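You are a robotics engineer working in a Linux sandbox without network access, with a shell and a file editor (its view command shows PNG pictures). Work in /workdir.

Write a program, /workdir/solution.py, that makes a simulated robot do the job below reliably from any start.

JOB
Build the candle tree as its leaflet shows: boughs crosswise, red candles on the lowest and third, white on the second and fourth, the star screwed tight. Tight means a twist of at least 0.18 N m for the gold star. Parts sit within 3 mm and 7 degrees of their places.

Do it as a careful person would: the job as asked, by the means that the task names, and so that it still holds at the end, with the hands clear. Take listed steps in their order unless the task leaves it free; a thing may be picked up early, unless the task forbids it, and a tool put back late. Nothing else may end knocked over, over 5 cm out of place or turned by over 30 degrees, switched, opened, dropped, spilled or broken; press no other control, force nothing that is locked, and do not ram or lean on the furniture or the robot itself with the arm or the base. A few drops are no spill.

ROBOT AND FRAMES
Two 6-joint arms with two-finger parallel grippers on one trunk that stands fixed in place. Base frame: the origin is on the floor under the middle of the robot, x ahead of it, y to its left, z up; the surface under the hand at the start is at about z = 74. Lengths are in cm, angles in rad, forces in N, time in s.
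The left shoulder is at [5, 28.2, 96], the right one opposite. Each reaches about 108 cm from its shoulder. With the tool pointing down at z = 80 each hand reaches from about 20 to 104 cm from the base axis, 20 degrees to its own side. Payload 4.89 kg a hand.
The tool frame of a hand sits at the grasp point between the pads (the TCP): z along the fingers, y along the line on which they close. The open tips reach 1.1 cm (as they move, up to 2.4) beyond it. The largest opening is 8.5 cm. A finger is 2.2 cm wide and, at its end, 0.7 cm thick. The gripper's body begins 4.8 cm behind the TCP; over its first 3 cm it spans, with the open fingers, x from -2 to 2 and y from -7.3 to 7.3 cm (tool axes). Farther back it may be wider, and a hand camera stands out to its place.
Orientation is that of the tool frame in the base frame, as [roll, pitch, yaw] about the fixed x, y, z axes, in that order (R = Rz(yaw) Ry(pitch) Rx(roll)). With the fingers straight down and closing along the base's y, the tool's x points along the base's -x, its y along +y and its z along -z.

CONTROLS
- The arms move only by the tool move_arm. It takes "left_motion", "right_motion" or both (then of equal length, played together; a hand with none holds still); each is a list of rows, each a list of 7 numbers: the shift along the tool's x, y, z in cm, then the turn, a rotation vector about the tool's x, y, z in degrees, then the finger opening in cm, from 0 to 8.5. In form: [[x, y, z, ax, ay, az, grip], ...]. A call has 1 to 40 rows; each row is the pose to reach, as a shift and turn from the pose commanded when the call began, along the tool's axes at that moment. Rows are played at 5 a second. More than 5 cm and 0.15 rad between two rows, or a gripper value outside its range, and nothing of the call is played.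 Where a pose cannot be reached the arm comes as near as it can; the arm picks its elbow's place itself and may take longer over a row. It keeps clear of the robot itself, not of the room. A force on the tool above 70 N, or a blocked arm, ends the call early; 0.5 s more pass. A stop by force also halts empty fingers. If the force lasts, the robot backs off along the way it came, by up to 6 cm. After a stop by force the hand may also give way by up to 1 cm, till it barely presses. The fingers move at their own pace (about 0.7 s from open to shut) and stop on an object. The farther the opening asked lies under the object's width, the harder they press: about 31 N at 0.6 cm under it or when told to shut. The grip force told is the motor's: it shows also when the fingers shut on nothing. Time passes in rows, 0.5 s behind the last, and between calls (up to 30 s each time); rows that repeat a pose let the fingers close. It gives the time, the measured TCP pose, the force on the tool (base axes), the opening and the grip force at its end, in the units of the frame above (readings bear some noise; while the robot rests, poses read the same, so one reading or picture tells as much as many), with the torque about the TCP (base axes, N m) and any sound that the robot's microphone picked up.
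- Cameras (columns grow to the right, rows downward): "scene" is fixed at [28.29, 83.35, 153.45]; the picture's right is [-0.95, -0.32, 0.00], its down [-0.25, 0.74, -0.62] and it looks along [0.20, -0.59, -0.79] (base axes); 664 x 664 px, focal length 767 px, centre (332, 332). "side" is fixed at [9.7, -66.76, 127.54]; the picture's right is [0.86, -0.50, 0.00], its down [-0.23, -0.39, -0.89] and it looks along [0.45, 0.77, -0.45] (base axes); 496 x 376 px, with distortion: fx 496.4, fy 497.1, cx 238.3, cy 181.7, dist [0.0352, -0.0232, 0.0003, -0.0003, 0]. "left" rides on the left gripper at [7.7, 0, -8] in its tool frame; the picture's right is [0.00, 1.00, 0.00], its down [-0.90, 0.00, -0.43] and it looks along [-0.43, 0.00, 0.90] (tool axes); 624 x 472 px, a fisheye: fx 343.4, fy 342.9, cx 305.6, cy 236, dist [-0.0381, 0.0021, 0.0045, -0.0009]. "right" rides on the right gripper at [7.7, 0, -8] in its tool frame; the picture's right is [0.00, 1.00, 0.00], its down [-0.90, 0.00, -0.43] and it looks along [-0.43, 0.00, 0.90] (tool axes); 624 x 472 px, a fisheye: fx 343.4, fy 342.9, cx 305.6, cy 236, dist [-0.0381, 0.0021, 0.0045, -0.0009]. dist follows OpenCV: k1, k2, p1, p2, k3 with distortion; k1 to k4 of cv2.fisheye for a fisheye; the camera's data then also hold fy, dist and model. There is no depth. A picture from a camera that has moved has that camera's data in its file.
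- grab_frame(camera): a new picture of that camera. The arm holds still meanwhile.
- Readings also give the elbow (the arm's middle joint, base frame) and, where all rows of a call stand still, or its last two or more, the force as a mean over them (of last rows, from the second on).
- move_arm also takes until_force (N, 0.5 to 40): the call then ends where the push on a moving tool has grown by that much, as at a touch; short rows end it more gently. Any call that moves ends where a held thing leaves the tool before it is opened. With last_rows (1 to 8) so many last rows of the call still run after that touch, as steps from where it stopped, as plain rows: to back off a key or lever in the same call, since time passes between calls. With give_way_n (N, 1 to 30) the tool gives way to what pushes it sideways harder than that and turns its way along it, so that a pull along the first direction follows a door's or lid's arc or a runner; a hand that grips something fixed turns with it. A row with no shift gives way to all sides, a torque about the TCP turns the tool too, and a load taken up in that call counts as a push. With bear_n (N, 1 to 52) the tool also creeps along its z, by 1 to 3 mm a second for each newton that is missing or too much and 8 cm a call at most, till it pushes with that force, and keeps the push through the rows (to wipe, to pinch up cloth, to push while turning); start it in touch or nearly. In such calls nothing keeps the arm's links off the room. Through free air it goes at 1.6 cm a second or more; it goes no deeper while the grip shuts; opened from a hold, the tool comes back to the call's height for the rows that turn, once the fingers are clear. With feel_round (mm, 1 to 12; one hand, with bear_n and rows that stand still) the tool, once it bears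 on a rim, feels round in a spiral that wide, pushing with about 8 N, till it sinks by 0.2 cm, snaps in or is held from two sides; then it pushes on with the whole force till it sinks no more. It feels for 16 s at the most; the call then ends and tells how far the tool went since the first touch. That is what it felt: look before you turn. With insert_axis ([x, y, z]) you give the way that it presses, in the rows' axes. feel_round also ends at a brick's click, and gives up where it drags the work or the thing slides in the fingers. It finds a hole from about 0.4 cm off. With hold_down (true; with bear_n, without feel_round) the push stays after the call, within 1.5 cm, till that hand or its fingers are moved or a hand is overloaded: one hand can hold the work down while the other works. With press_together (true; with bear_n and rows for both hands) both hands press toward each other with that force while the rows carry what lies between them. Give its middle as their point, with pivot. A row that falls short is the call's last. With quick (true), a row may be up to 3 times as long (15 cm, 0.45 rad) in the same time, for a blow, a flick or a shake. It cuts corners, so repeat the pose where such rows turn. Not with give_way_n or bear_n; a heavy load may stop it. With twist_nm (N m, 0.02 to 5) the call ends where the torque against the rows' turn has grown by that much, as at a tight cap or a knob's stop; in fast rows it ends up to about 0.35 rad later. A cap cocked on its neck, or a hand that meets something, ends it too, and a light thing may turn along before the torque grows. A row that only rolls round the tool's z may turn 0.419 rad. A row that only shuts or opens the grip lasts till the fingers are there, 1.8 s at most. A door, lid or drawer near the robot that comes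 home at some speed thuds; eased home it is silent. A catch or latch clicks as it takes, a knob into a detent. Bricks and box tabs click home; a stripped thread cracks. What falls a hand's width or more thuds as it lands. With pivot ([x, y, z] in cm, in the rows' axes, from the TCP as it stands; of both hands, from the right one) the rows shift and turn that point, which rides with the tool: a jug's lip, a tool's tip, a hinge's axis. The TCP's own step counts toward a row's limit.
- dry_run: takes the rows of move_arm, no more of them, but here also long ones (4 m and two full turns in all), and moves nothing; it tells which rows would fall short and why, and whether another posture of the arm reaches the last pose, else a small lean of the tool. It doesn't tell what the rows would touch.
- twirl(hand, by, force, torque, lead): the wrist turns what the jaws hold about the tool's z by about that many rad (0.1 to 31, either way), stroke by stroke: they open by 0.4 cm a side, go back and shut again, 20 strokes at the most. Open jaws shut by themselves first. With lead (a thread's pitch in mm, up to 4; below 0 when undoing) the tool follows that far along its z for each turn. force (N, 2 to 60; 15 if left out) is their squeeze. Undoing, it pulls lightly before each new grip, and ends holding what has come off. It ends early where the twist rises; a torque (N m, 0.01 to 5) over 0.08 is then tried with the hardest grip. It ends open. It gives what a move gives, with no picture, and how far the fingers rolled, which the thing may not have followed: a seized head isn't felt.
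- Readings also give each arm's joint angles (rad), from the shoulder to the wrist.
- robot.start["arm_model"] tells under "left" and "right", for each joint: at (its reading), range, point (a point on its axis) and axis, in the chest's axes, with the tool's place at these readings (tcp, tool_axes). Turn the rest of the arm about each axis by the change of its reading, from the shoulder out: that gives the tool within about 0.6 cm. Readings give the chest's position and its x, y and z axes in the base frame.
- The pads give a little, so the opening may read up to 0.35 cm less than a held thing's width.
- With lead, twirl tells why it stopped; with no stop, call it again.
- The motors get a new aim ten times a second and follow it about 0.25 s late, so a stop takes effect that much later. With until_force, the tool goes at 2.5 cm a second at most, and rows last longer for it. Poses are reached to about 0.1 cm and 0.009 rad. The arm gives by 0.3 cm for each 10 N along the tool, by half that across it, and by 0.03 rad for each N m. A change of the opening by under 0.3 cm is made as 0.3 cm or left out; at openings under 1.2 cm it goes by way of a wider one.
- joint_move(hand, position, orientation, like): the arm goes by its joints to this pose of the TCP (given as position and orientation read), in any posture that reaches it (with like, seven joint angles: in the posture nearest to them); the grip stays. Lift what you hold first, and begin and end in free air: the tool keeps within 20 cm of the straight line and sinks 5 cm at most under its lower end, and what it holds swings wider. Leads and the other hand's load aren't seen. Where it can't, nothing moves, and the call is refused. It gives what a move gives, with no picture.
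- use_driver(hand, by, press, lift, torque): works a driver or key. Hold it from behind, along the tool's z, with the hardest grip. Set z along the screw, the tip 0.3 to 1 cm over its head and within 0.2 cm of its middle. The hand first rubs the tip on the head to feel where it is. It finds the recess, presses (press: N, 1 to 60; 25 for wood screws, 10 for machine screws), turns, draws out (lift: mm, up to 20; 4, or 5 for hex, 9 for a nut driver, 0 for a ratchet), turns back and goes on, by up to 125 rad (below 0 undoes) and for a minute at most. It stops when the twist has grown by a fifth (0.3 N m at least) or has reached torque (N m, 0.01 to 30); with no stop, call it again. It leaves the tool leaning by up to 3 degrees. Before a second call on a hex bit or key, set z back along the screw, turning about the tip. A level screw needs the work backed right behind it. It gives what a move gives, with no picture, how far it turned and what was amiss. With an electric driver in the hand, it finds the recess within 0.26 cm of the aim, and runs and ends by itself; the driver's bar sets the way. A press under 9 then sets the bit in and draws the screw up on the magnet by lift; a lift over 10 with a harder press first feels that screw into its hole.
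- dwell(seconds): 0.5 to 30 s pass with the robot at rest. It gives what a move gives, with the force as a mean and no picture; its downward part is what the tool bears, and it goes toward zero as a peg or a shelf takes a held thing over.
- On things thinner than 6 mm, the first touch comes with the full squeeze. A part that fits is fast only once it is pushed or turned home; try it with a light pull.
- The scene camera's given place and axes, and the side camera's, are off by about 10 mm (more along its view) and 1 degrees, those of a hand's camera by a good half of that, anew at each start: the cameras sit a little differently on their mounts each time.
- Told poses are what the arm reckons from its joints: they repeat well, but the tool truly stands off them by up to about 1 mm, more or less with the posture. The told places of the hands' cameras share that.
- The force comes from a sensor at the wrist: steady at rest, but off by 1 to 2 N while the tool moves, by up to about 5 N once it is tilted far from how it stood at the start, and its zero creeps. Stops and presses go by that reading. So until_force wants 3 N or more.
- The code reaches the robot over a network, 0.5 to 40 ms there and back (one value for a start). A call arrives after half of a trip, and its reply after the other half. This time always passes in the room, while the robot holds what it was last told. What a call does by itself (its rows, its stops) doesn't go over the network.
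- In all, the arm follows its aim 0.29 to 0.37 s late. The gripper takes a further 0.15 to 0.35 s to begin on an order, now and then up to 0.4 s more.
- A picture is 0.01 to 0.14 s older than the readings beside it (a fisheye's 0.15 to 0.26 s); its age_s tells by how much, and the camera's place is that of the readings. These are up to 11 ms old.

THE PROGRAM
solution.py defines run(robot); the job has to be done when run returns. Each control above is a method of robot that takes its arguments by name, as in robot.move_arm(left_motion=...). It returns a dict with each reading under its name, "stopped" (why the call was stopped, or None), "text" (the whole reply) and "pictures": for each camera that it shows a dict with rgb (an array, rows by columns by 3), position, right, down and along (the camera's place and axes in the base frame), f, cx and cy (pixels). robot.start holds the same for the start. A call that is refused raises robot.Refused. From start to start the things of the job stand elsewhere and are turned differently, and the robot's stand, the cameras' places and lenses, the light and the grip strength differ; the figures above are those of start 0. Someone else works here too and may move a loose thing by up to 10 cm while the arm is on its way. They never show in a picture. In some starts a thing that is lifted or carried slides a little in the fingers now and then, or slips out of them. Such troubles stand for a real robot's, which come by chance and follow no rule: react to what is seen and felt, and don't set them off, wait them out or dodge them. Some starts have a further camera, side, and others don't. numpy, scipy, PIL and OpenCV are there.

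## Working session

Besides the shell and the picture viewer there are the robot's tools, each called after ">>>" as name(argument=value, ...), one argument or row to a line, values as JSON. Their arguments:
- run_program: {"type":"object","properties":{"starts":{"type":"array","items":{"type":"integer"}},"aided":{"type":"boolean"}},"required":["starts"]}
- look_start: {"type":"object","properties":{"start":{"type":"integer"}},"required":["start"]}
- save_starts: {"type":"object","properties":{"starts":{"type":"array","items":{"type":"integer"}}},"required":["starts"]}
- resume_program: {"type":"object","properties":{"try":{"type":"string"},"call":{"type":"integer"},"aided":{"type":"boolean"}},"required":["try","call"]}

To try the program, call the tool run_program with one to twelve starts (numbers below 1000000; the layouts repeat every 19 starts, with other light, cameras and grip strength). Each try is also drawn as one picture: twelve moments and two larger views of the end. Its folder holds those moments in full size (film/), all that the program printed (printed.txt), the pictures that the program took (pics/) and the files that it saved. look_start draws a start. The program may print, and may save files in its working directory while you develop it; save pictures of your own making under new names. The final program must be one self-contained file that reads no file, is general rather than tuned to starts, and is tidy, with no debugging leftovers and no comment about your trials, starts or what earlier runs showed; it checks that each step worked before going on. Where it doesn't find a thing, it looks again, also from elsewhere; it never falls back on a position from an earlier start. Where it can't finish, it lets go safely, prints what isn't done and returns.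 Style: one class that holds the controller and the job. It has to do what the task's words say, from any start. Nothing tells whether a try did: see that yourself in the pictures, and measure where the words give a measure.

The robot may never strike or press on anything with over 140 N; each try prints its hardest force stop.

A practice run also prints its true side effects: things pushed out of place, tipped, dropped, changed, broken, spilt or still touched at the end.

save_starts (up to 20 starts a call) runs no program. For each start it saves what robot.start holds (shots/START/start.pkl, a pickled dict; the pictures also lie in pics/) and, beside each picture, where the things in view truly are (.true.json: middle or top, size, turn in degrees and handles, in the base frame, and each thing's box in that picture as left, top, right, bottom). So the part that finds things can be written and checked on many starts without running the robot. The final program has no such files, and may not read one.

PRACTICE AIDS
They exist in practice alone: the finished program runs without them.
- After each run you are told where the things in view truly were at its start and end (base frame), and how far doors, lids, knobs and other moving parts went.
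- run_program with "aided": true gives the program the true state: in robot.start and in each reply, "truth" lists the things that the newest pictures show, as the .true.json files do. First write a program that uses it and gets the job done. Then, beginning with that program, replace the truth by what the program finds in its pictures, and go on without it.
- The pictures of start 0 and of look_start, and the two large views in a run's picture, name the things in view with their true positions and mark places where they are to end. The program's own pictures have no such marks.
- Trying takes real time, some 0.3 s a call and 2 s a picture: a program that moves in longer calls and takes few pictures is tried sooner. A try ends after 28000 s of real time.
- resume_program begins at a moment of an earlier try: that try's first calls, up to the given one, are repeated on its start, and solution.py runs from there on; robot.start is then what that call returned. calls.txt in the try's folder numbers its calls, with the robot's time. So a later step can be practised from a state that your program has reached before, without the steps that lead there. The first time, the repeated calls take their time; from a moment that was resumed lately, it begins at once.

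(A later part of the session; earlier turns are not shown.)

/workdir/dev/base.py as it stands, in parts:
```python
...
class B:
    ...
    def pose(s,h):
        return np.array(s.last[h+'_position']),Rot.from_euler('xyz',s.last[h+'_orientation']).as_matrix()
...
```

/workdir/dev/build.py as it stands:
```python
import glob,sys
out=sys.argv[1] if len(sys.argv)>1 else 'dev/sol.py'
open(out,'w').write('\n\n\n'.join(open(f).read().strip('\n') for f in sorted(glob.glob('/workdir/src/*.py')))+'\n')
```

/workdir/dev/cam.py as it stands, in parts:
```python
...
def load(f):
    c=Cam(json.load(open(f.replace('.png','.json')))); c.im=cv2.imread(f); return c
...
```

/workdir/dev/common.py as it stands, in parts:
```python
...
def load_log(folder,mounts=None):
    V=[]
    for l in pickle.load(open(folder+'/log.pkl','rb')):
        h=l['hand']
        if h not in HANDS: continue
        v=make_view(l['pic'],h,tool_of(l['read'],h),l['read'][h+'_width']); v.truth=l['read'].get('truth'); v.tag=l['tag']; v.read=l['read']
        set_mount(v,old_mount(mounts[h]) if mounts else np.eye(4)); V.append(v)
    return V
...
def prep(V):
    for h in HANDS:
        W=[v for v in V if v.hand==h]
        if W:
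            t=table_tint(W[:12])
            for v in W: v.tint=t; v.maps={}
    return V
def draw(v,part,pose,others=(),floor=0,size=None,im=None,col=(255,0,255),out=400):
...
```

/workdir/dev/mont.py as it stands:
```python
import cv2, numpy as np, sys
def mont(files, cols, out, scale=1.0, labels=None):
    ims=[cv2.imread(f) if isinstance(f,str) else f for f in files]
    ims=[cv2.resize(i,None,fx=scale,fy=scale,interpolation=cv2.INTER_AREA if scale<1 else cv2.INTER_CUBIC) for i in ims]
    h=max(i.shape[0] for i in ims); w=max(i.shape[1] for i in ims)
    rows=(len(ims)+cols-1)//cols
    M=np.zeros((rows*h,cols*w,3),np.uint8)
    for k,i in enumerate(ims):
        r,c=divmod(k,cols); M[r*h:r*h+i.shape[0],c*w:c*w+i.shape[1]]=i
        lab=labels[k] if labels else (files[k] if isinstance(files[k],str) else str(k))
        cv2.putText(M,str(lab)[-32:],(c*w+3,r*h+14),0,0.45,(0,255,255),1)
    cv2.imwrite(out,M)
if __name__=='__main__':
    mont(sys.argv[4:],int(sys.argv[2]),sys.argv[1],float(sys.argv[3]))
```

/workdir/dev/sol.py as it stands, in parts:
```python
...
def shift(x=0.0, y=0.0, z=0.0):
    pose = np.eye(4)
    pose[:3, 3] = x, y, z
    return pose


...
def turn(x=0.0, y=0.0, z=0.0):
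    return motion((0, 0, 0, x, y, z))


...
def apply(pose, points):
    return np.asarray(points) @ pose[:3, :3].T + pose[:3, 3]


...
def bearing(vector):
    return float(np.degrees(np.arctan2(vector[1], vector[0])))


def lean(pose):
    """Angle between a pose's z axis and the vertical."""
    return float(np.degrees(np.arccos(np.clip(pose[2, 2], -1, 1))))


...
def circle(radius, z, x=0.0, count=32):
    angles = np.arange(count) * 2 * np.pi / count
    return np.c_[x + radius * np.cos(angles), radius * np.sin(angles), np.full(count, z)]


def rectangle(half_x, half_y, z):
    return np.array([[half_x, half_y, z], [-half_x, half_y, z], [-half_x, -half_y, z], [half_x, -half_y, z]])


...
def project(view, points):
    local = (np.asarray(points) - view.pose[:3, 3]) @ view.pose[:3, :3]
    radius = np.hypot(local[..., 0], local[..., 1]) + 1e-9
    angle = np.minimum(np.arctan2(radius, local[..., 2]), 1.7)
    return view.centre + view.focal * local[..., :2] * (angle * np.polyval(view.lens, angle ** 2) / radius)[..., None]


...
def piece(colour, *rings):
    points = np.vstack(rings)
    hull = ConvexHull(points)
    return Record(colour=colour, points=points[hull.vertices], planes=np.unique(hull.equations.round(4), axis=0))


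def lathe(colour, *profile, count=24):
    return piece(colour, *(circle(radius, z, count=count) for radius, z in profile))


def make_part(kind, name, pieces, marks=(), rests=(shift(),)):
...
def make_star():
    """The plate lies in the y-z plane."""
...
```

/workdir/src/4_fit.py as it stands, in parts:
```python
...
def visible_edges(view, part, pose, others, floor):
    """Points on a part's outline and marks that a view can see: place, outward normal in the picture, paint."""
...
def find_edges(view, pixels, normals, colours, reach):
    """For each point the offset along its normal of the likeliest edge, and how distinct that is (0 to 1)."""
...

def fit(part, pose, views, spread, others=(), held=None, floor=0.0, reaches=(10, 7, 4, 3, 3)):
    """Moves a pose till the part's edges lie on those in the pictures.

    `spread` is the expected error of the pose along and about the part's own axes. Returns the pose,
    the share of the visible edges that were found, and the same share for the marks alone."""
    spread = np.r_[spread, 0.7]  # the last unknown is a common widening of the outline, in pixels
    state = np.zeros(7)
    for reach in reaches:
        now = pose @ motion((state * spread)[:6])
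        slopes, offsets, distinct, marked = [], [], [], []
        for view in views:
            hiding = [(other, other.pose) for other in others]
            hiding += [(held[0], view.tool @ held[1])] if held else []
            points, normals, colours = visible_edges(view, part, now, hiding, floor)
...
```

View /workdir/dev/m1.png

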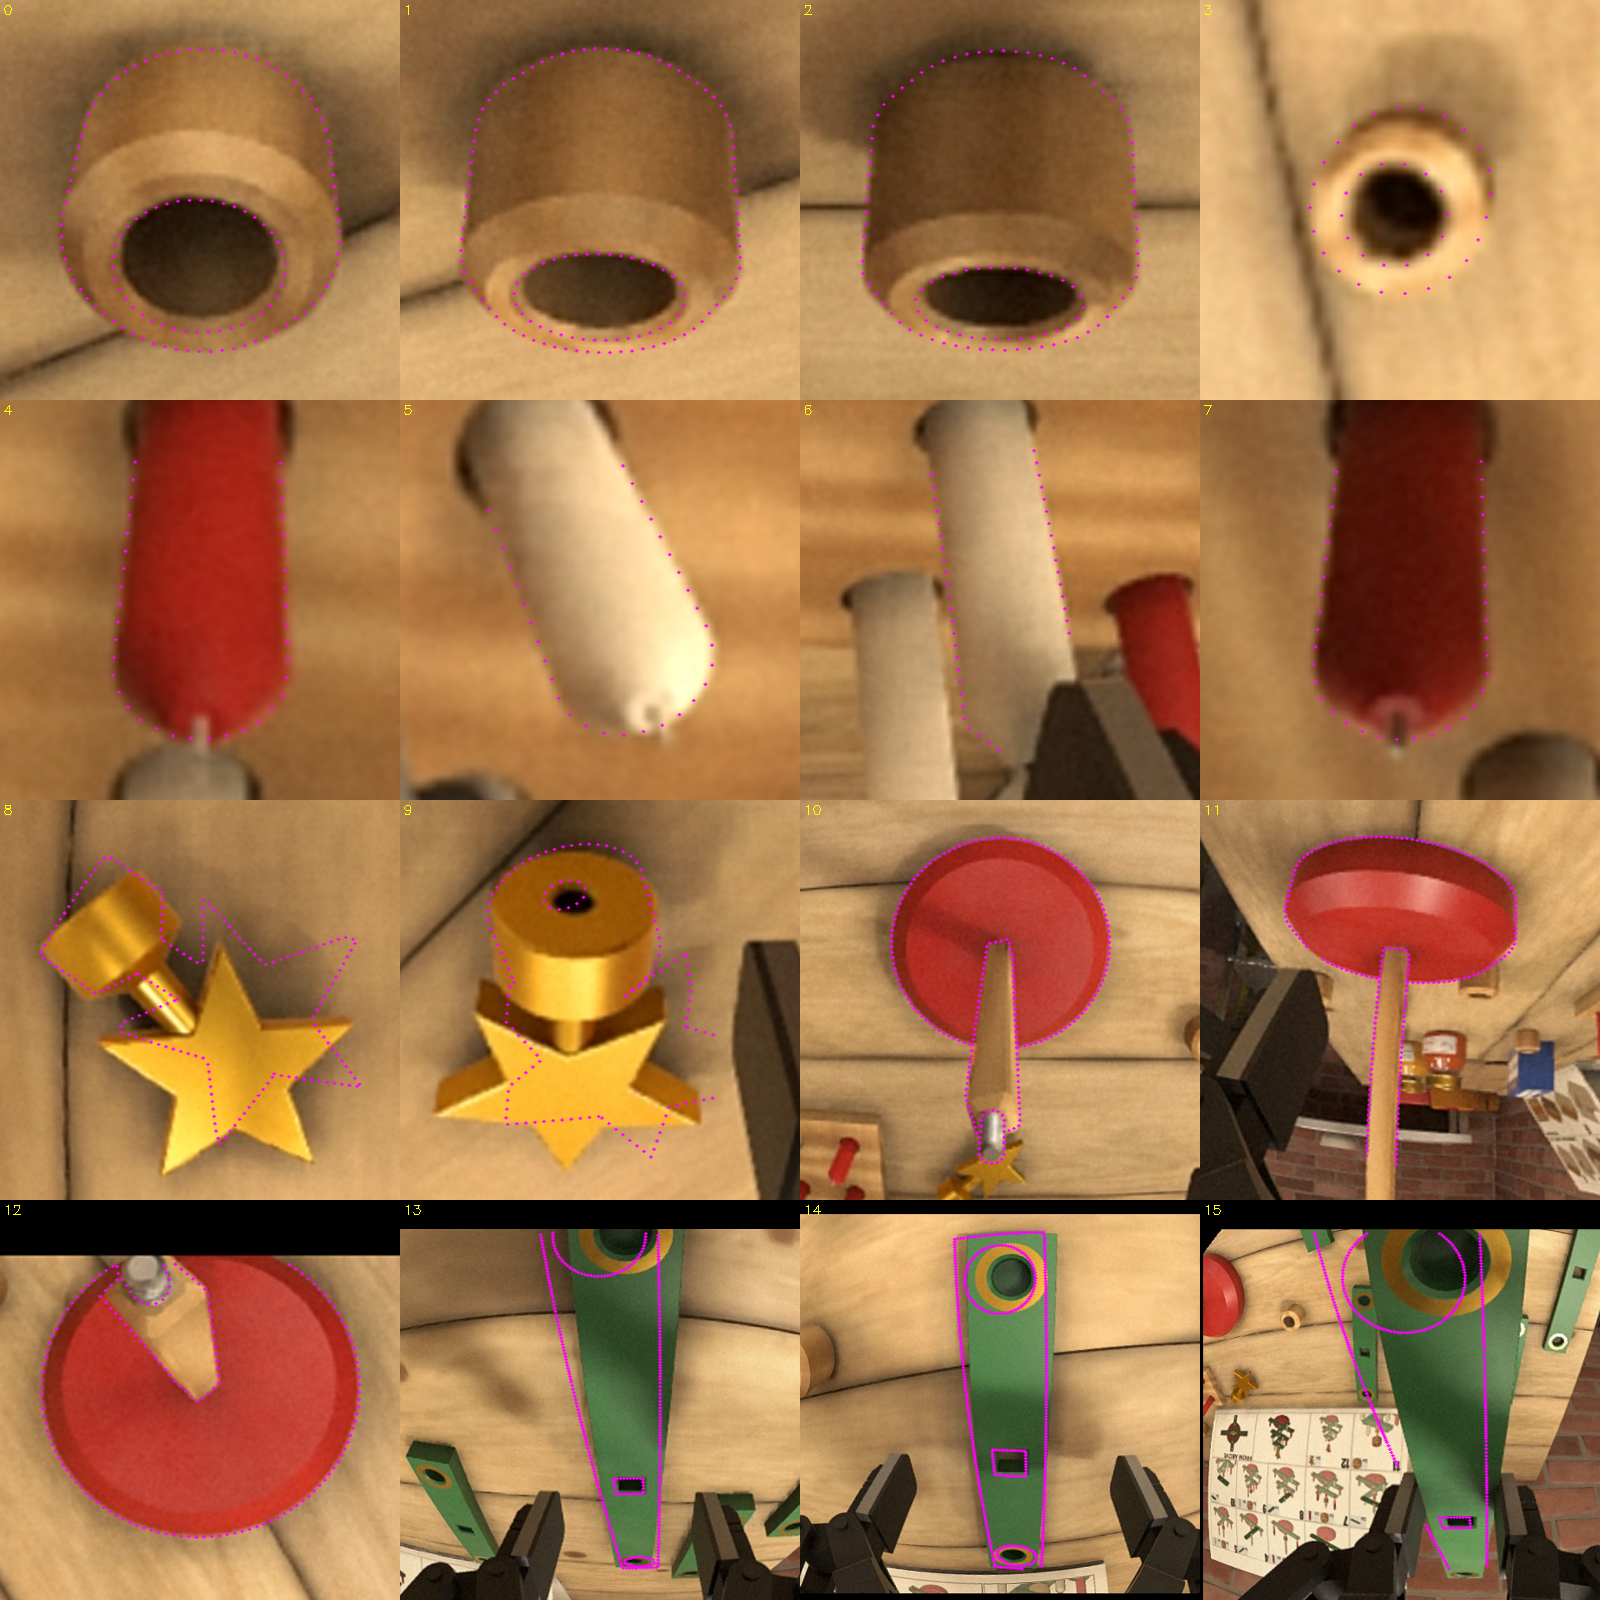

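```bash
cd /workdir && python - <<'E'
s=open('src/4_fit.py').read()
s=s.replace('''def fit(part, pose, views, spread, others=(), held=None, floor=0.0, reaches=(10, 7, 4, 3, 3)):
    """Moves a pose till the part's edges lie on those in the pictures.

    `spread` is the expected error of the pose along and about the part's own axes. Returns the pose,
    the share of the visible edges that were found, and the same share for the marks alone."""
''','''def fit(part, pose, views, spread, others=(), held=None, floor=0.0):
    """Moves a pose till the part's edges lie on those in the pictures.

    `spread` is the expected error of the pose along and about the part's own axes. Returns the pose,
    the share of the visible edges that were found, and the same share for the marks alone."""
    tries = [align(part, pose, views, spread, others, held, floor, reaches)
             for reaches in ((8, 6, 4, 3, 3), (40, 30, 20, 14, 9, 6, 4, 3))]
    return tries[int(tries[1].score > tries[0].score + 0.02)]


def align(part, pose, views, spread, others, held, floor, reaches):
''')
open('src/4_fit.py','w').write(s)
E
cat > dev/t6.py <<'E'
from common import *
from scipy.optimize import minimize
C=pickle.load(open('dev/cal003.pkl','rb'))
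V=prep(load_log('runs/003_start0',C)+load_log('runs/004_start0',C)+load_log('runs/005_start0',C))
FL=(1,1,.01,.01,.01,5); FR=(1,1,.5,5,5,5)
def resid(part,T,ks,sp,fl=0):
    tot=[]
    r0=fit(part,T,[V[k] for k in ks],sp,floor=fl)
    for k in ks:
        r=align(part,r0.pose,[V[k]],(.03,.03,.03,.1,.1,.1),(),None,fl,(3,3))
        P,N,Cc=visible_edges(V[k],part,r.pose,[],fl); o,w=find_edges(V[k],project(V[k],apply(r.pose,P)),N,Cc,4)
        tot.append((w*np.minimum(abs(o),2.5)).sum()/w.sum())
    return np.mean(tot),r0
def tune(make,x,T,ks,sp,fl=0):
    x=np.array(x,float); best,r=resid(make(*x),T,ks,sp,fl); T=r.pose; print(best,r.score)
    for st in (0.06,0.03,0.03,0.015):
        for i in range(len(x)):
            for d in (st,-st):
                y=x.copy(); y[i]+=d; e,r=resid(make(*y),T,ks,sp,fl)
                if e<best: best,x=e,y; break
    e,r=resid(make(*x),T,ks,sp,fl); print(x.round(3).tolist(),best,r.score,r.pose[:3,3],lean(r.pose)); return [draw(V[k],make(*x),r.pose,floor=fl) for k in ks[:3]]
def bead(a,b,c,d,e): return make_part('bead','bead',[lathe("wood",(a,0),(e,b),(e,2.5-b),(a,2.5))],[circle(c,d)]) if 0 else Record(pieces=[lathe("wood",(a,0),(e,b),(e,2.5-b),(a,2.5))],marks=[circle(c,min(2.5,max(d,2.42)))])
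def star(r,h,h2,rs,R,ri,cz,th,rc):
    pieces=[lathe("gold",(r,0),(r,h),(rc,h2)),lathe("gold",(rs,h2),(rs,3.4),count=12)]
    for point in range(5):
        an=np.radians(72*point+np.array([0,36,180,-36])); ra=np.array([R,ri,.5,ri]); kite=np.c_[ra*np.sin(an),cz+ra*np.cos(an)]
        pieces.append(piece("gold",*(np.c_[np.full(4,x),kite] for x in(-th,th))))
    return Record(pieces=pieces,marks=[circle(.33,0)])
def candle(r,h,r2,h2): return Record(pieces=[lathe('red',(r,0),(r,h),(r2,h2),count=16)],marks=[])
def bough(L,w,hh,rr,ins): return Record(pieces=[piece("green",rectangle(L,w,0),rectangle(L,w,1.2))],marks=[rectangle(hh,hh,1.2)]+[circle(rr,1.2,e*ins) for e in(-1,1)])
def stand(r,h,r2,h2,p,ph,pt,sh): return Record(pieces=[lathe("red",(r,0),(r,h),(r2,h2),count=48),piece("wood",rectangle(p,p,h2),rectangle(p,p,ph),rectangle(.4,.4,pt)),lathe("any",(.3,pt),(.3,sh),count=12)],marks=[])
ims=tune(bead,[1.2,.4,.84,2.44,1.5],shift(56.3,23.2,74),[12,13,14,47],FL)
T=V[59].tool; a=bearing(-T[:3,0]); S=shift(69.4,5.45,74)@turn(z=a)@shift(3.1)@make_star().rests[0]
ims+=tune(star,[1.3,1.4,1.9,.33,2.8,1.2,4.5,.5,.45],S,[28,29,59,30],FR)
ims+=tune(candle,[.65,4.7,.2,5.2],shift(64,-15.4,74.6),[25,26,27,53],FL,76)
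ims+=tune(bough,[9,1.5,.7,1.2,7.4],shift(62.6,32.1,74)@turn(z=-8),[15,16,17,18],FL)
ims+=tune(stand,[6.5,2.2,5.3,3.2,.6,21.1,21.6,23.1],shift(46,.3,74)@turn(z=103),[6,7,8,9,10,22,23],FL)
mont(ims,5,'dev/m1.png',0.9)
E
python dev/t6.py
```

```text
0.8226441470989615 0.7304170893669908
[1.245, 0.265, 0.825, 2.38, 1.5] 0.478215174822198 0.8038652823931496 [56.31 23.2  73.98] 6.917147416253366e-05
0.75062880717564 0.7770096615509133
[1.36, 1.4, 1.855, 0.45, 2.83, 1.215, 4.545, 0.47, 0.555] 0.40604477394407046 0.8514183249248957 [69.61  5.11 75.45] 97.73779440330985
0.431282930206782 0.9041013683208644
[0.65, 4.64, 0.23, 5.29] 0.28981084574639077 0.9780236811937184 [ 63.98 -15.36  74.6 ] 9.752098436272843e-05
0.36036760635272014 0.9186633172731078
[8.985, 1.5, 0.76, 1.2, 7.4] 0.28102994960221644 0.9378992603432558 [62.54 32.12 74.02] 0.0017981435791424387
0.7420044974398748 0.8989425354457897
[6.44, 2.14, 5.3, 3.275, 0.57, 21.16, 21.69, 23.22] 0.3757857226108353 0.8980731173636894 [45.95  0.3  74.  ] 0.0061042614393066776
```

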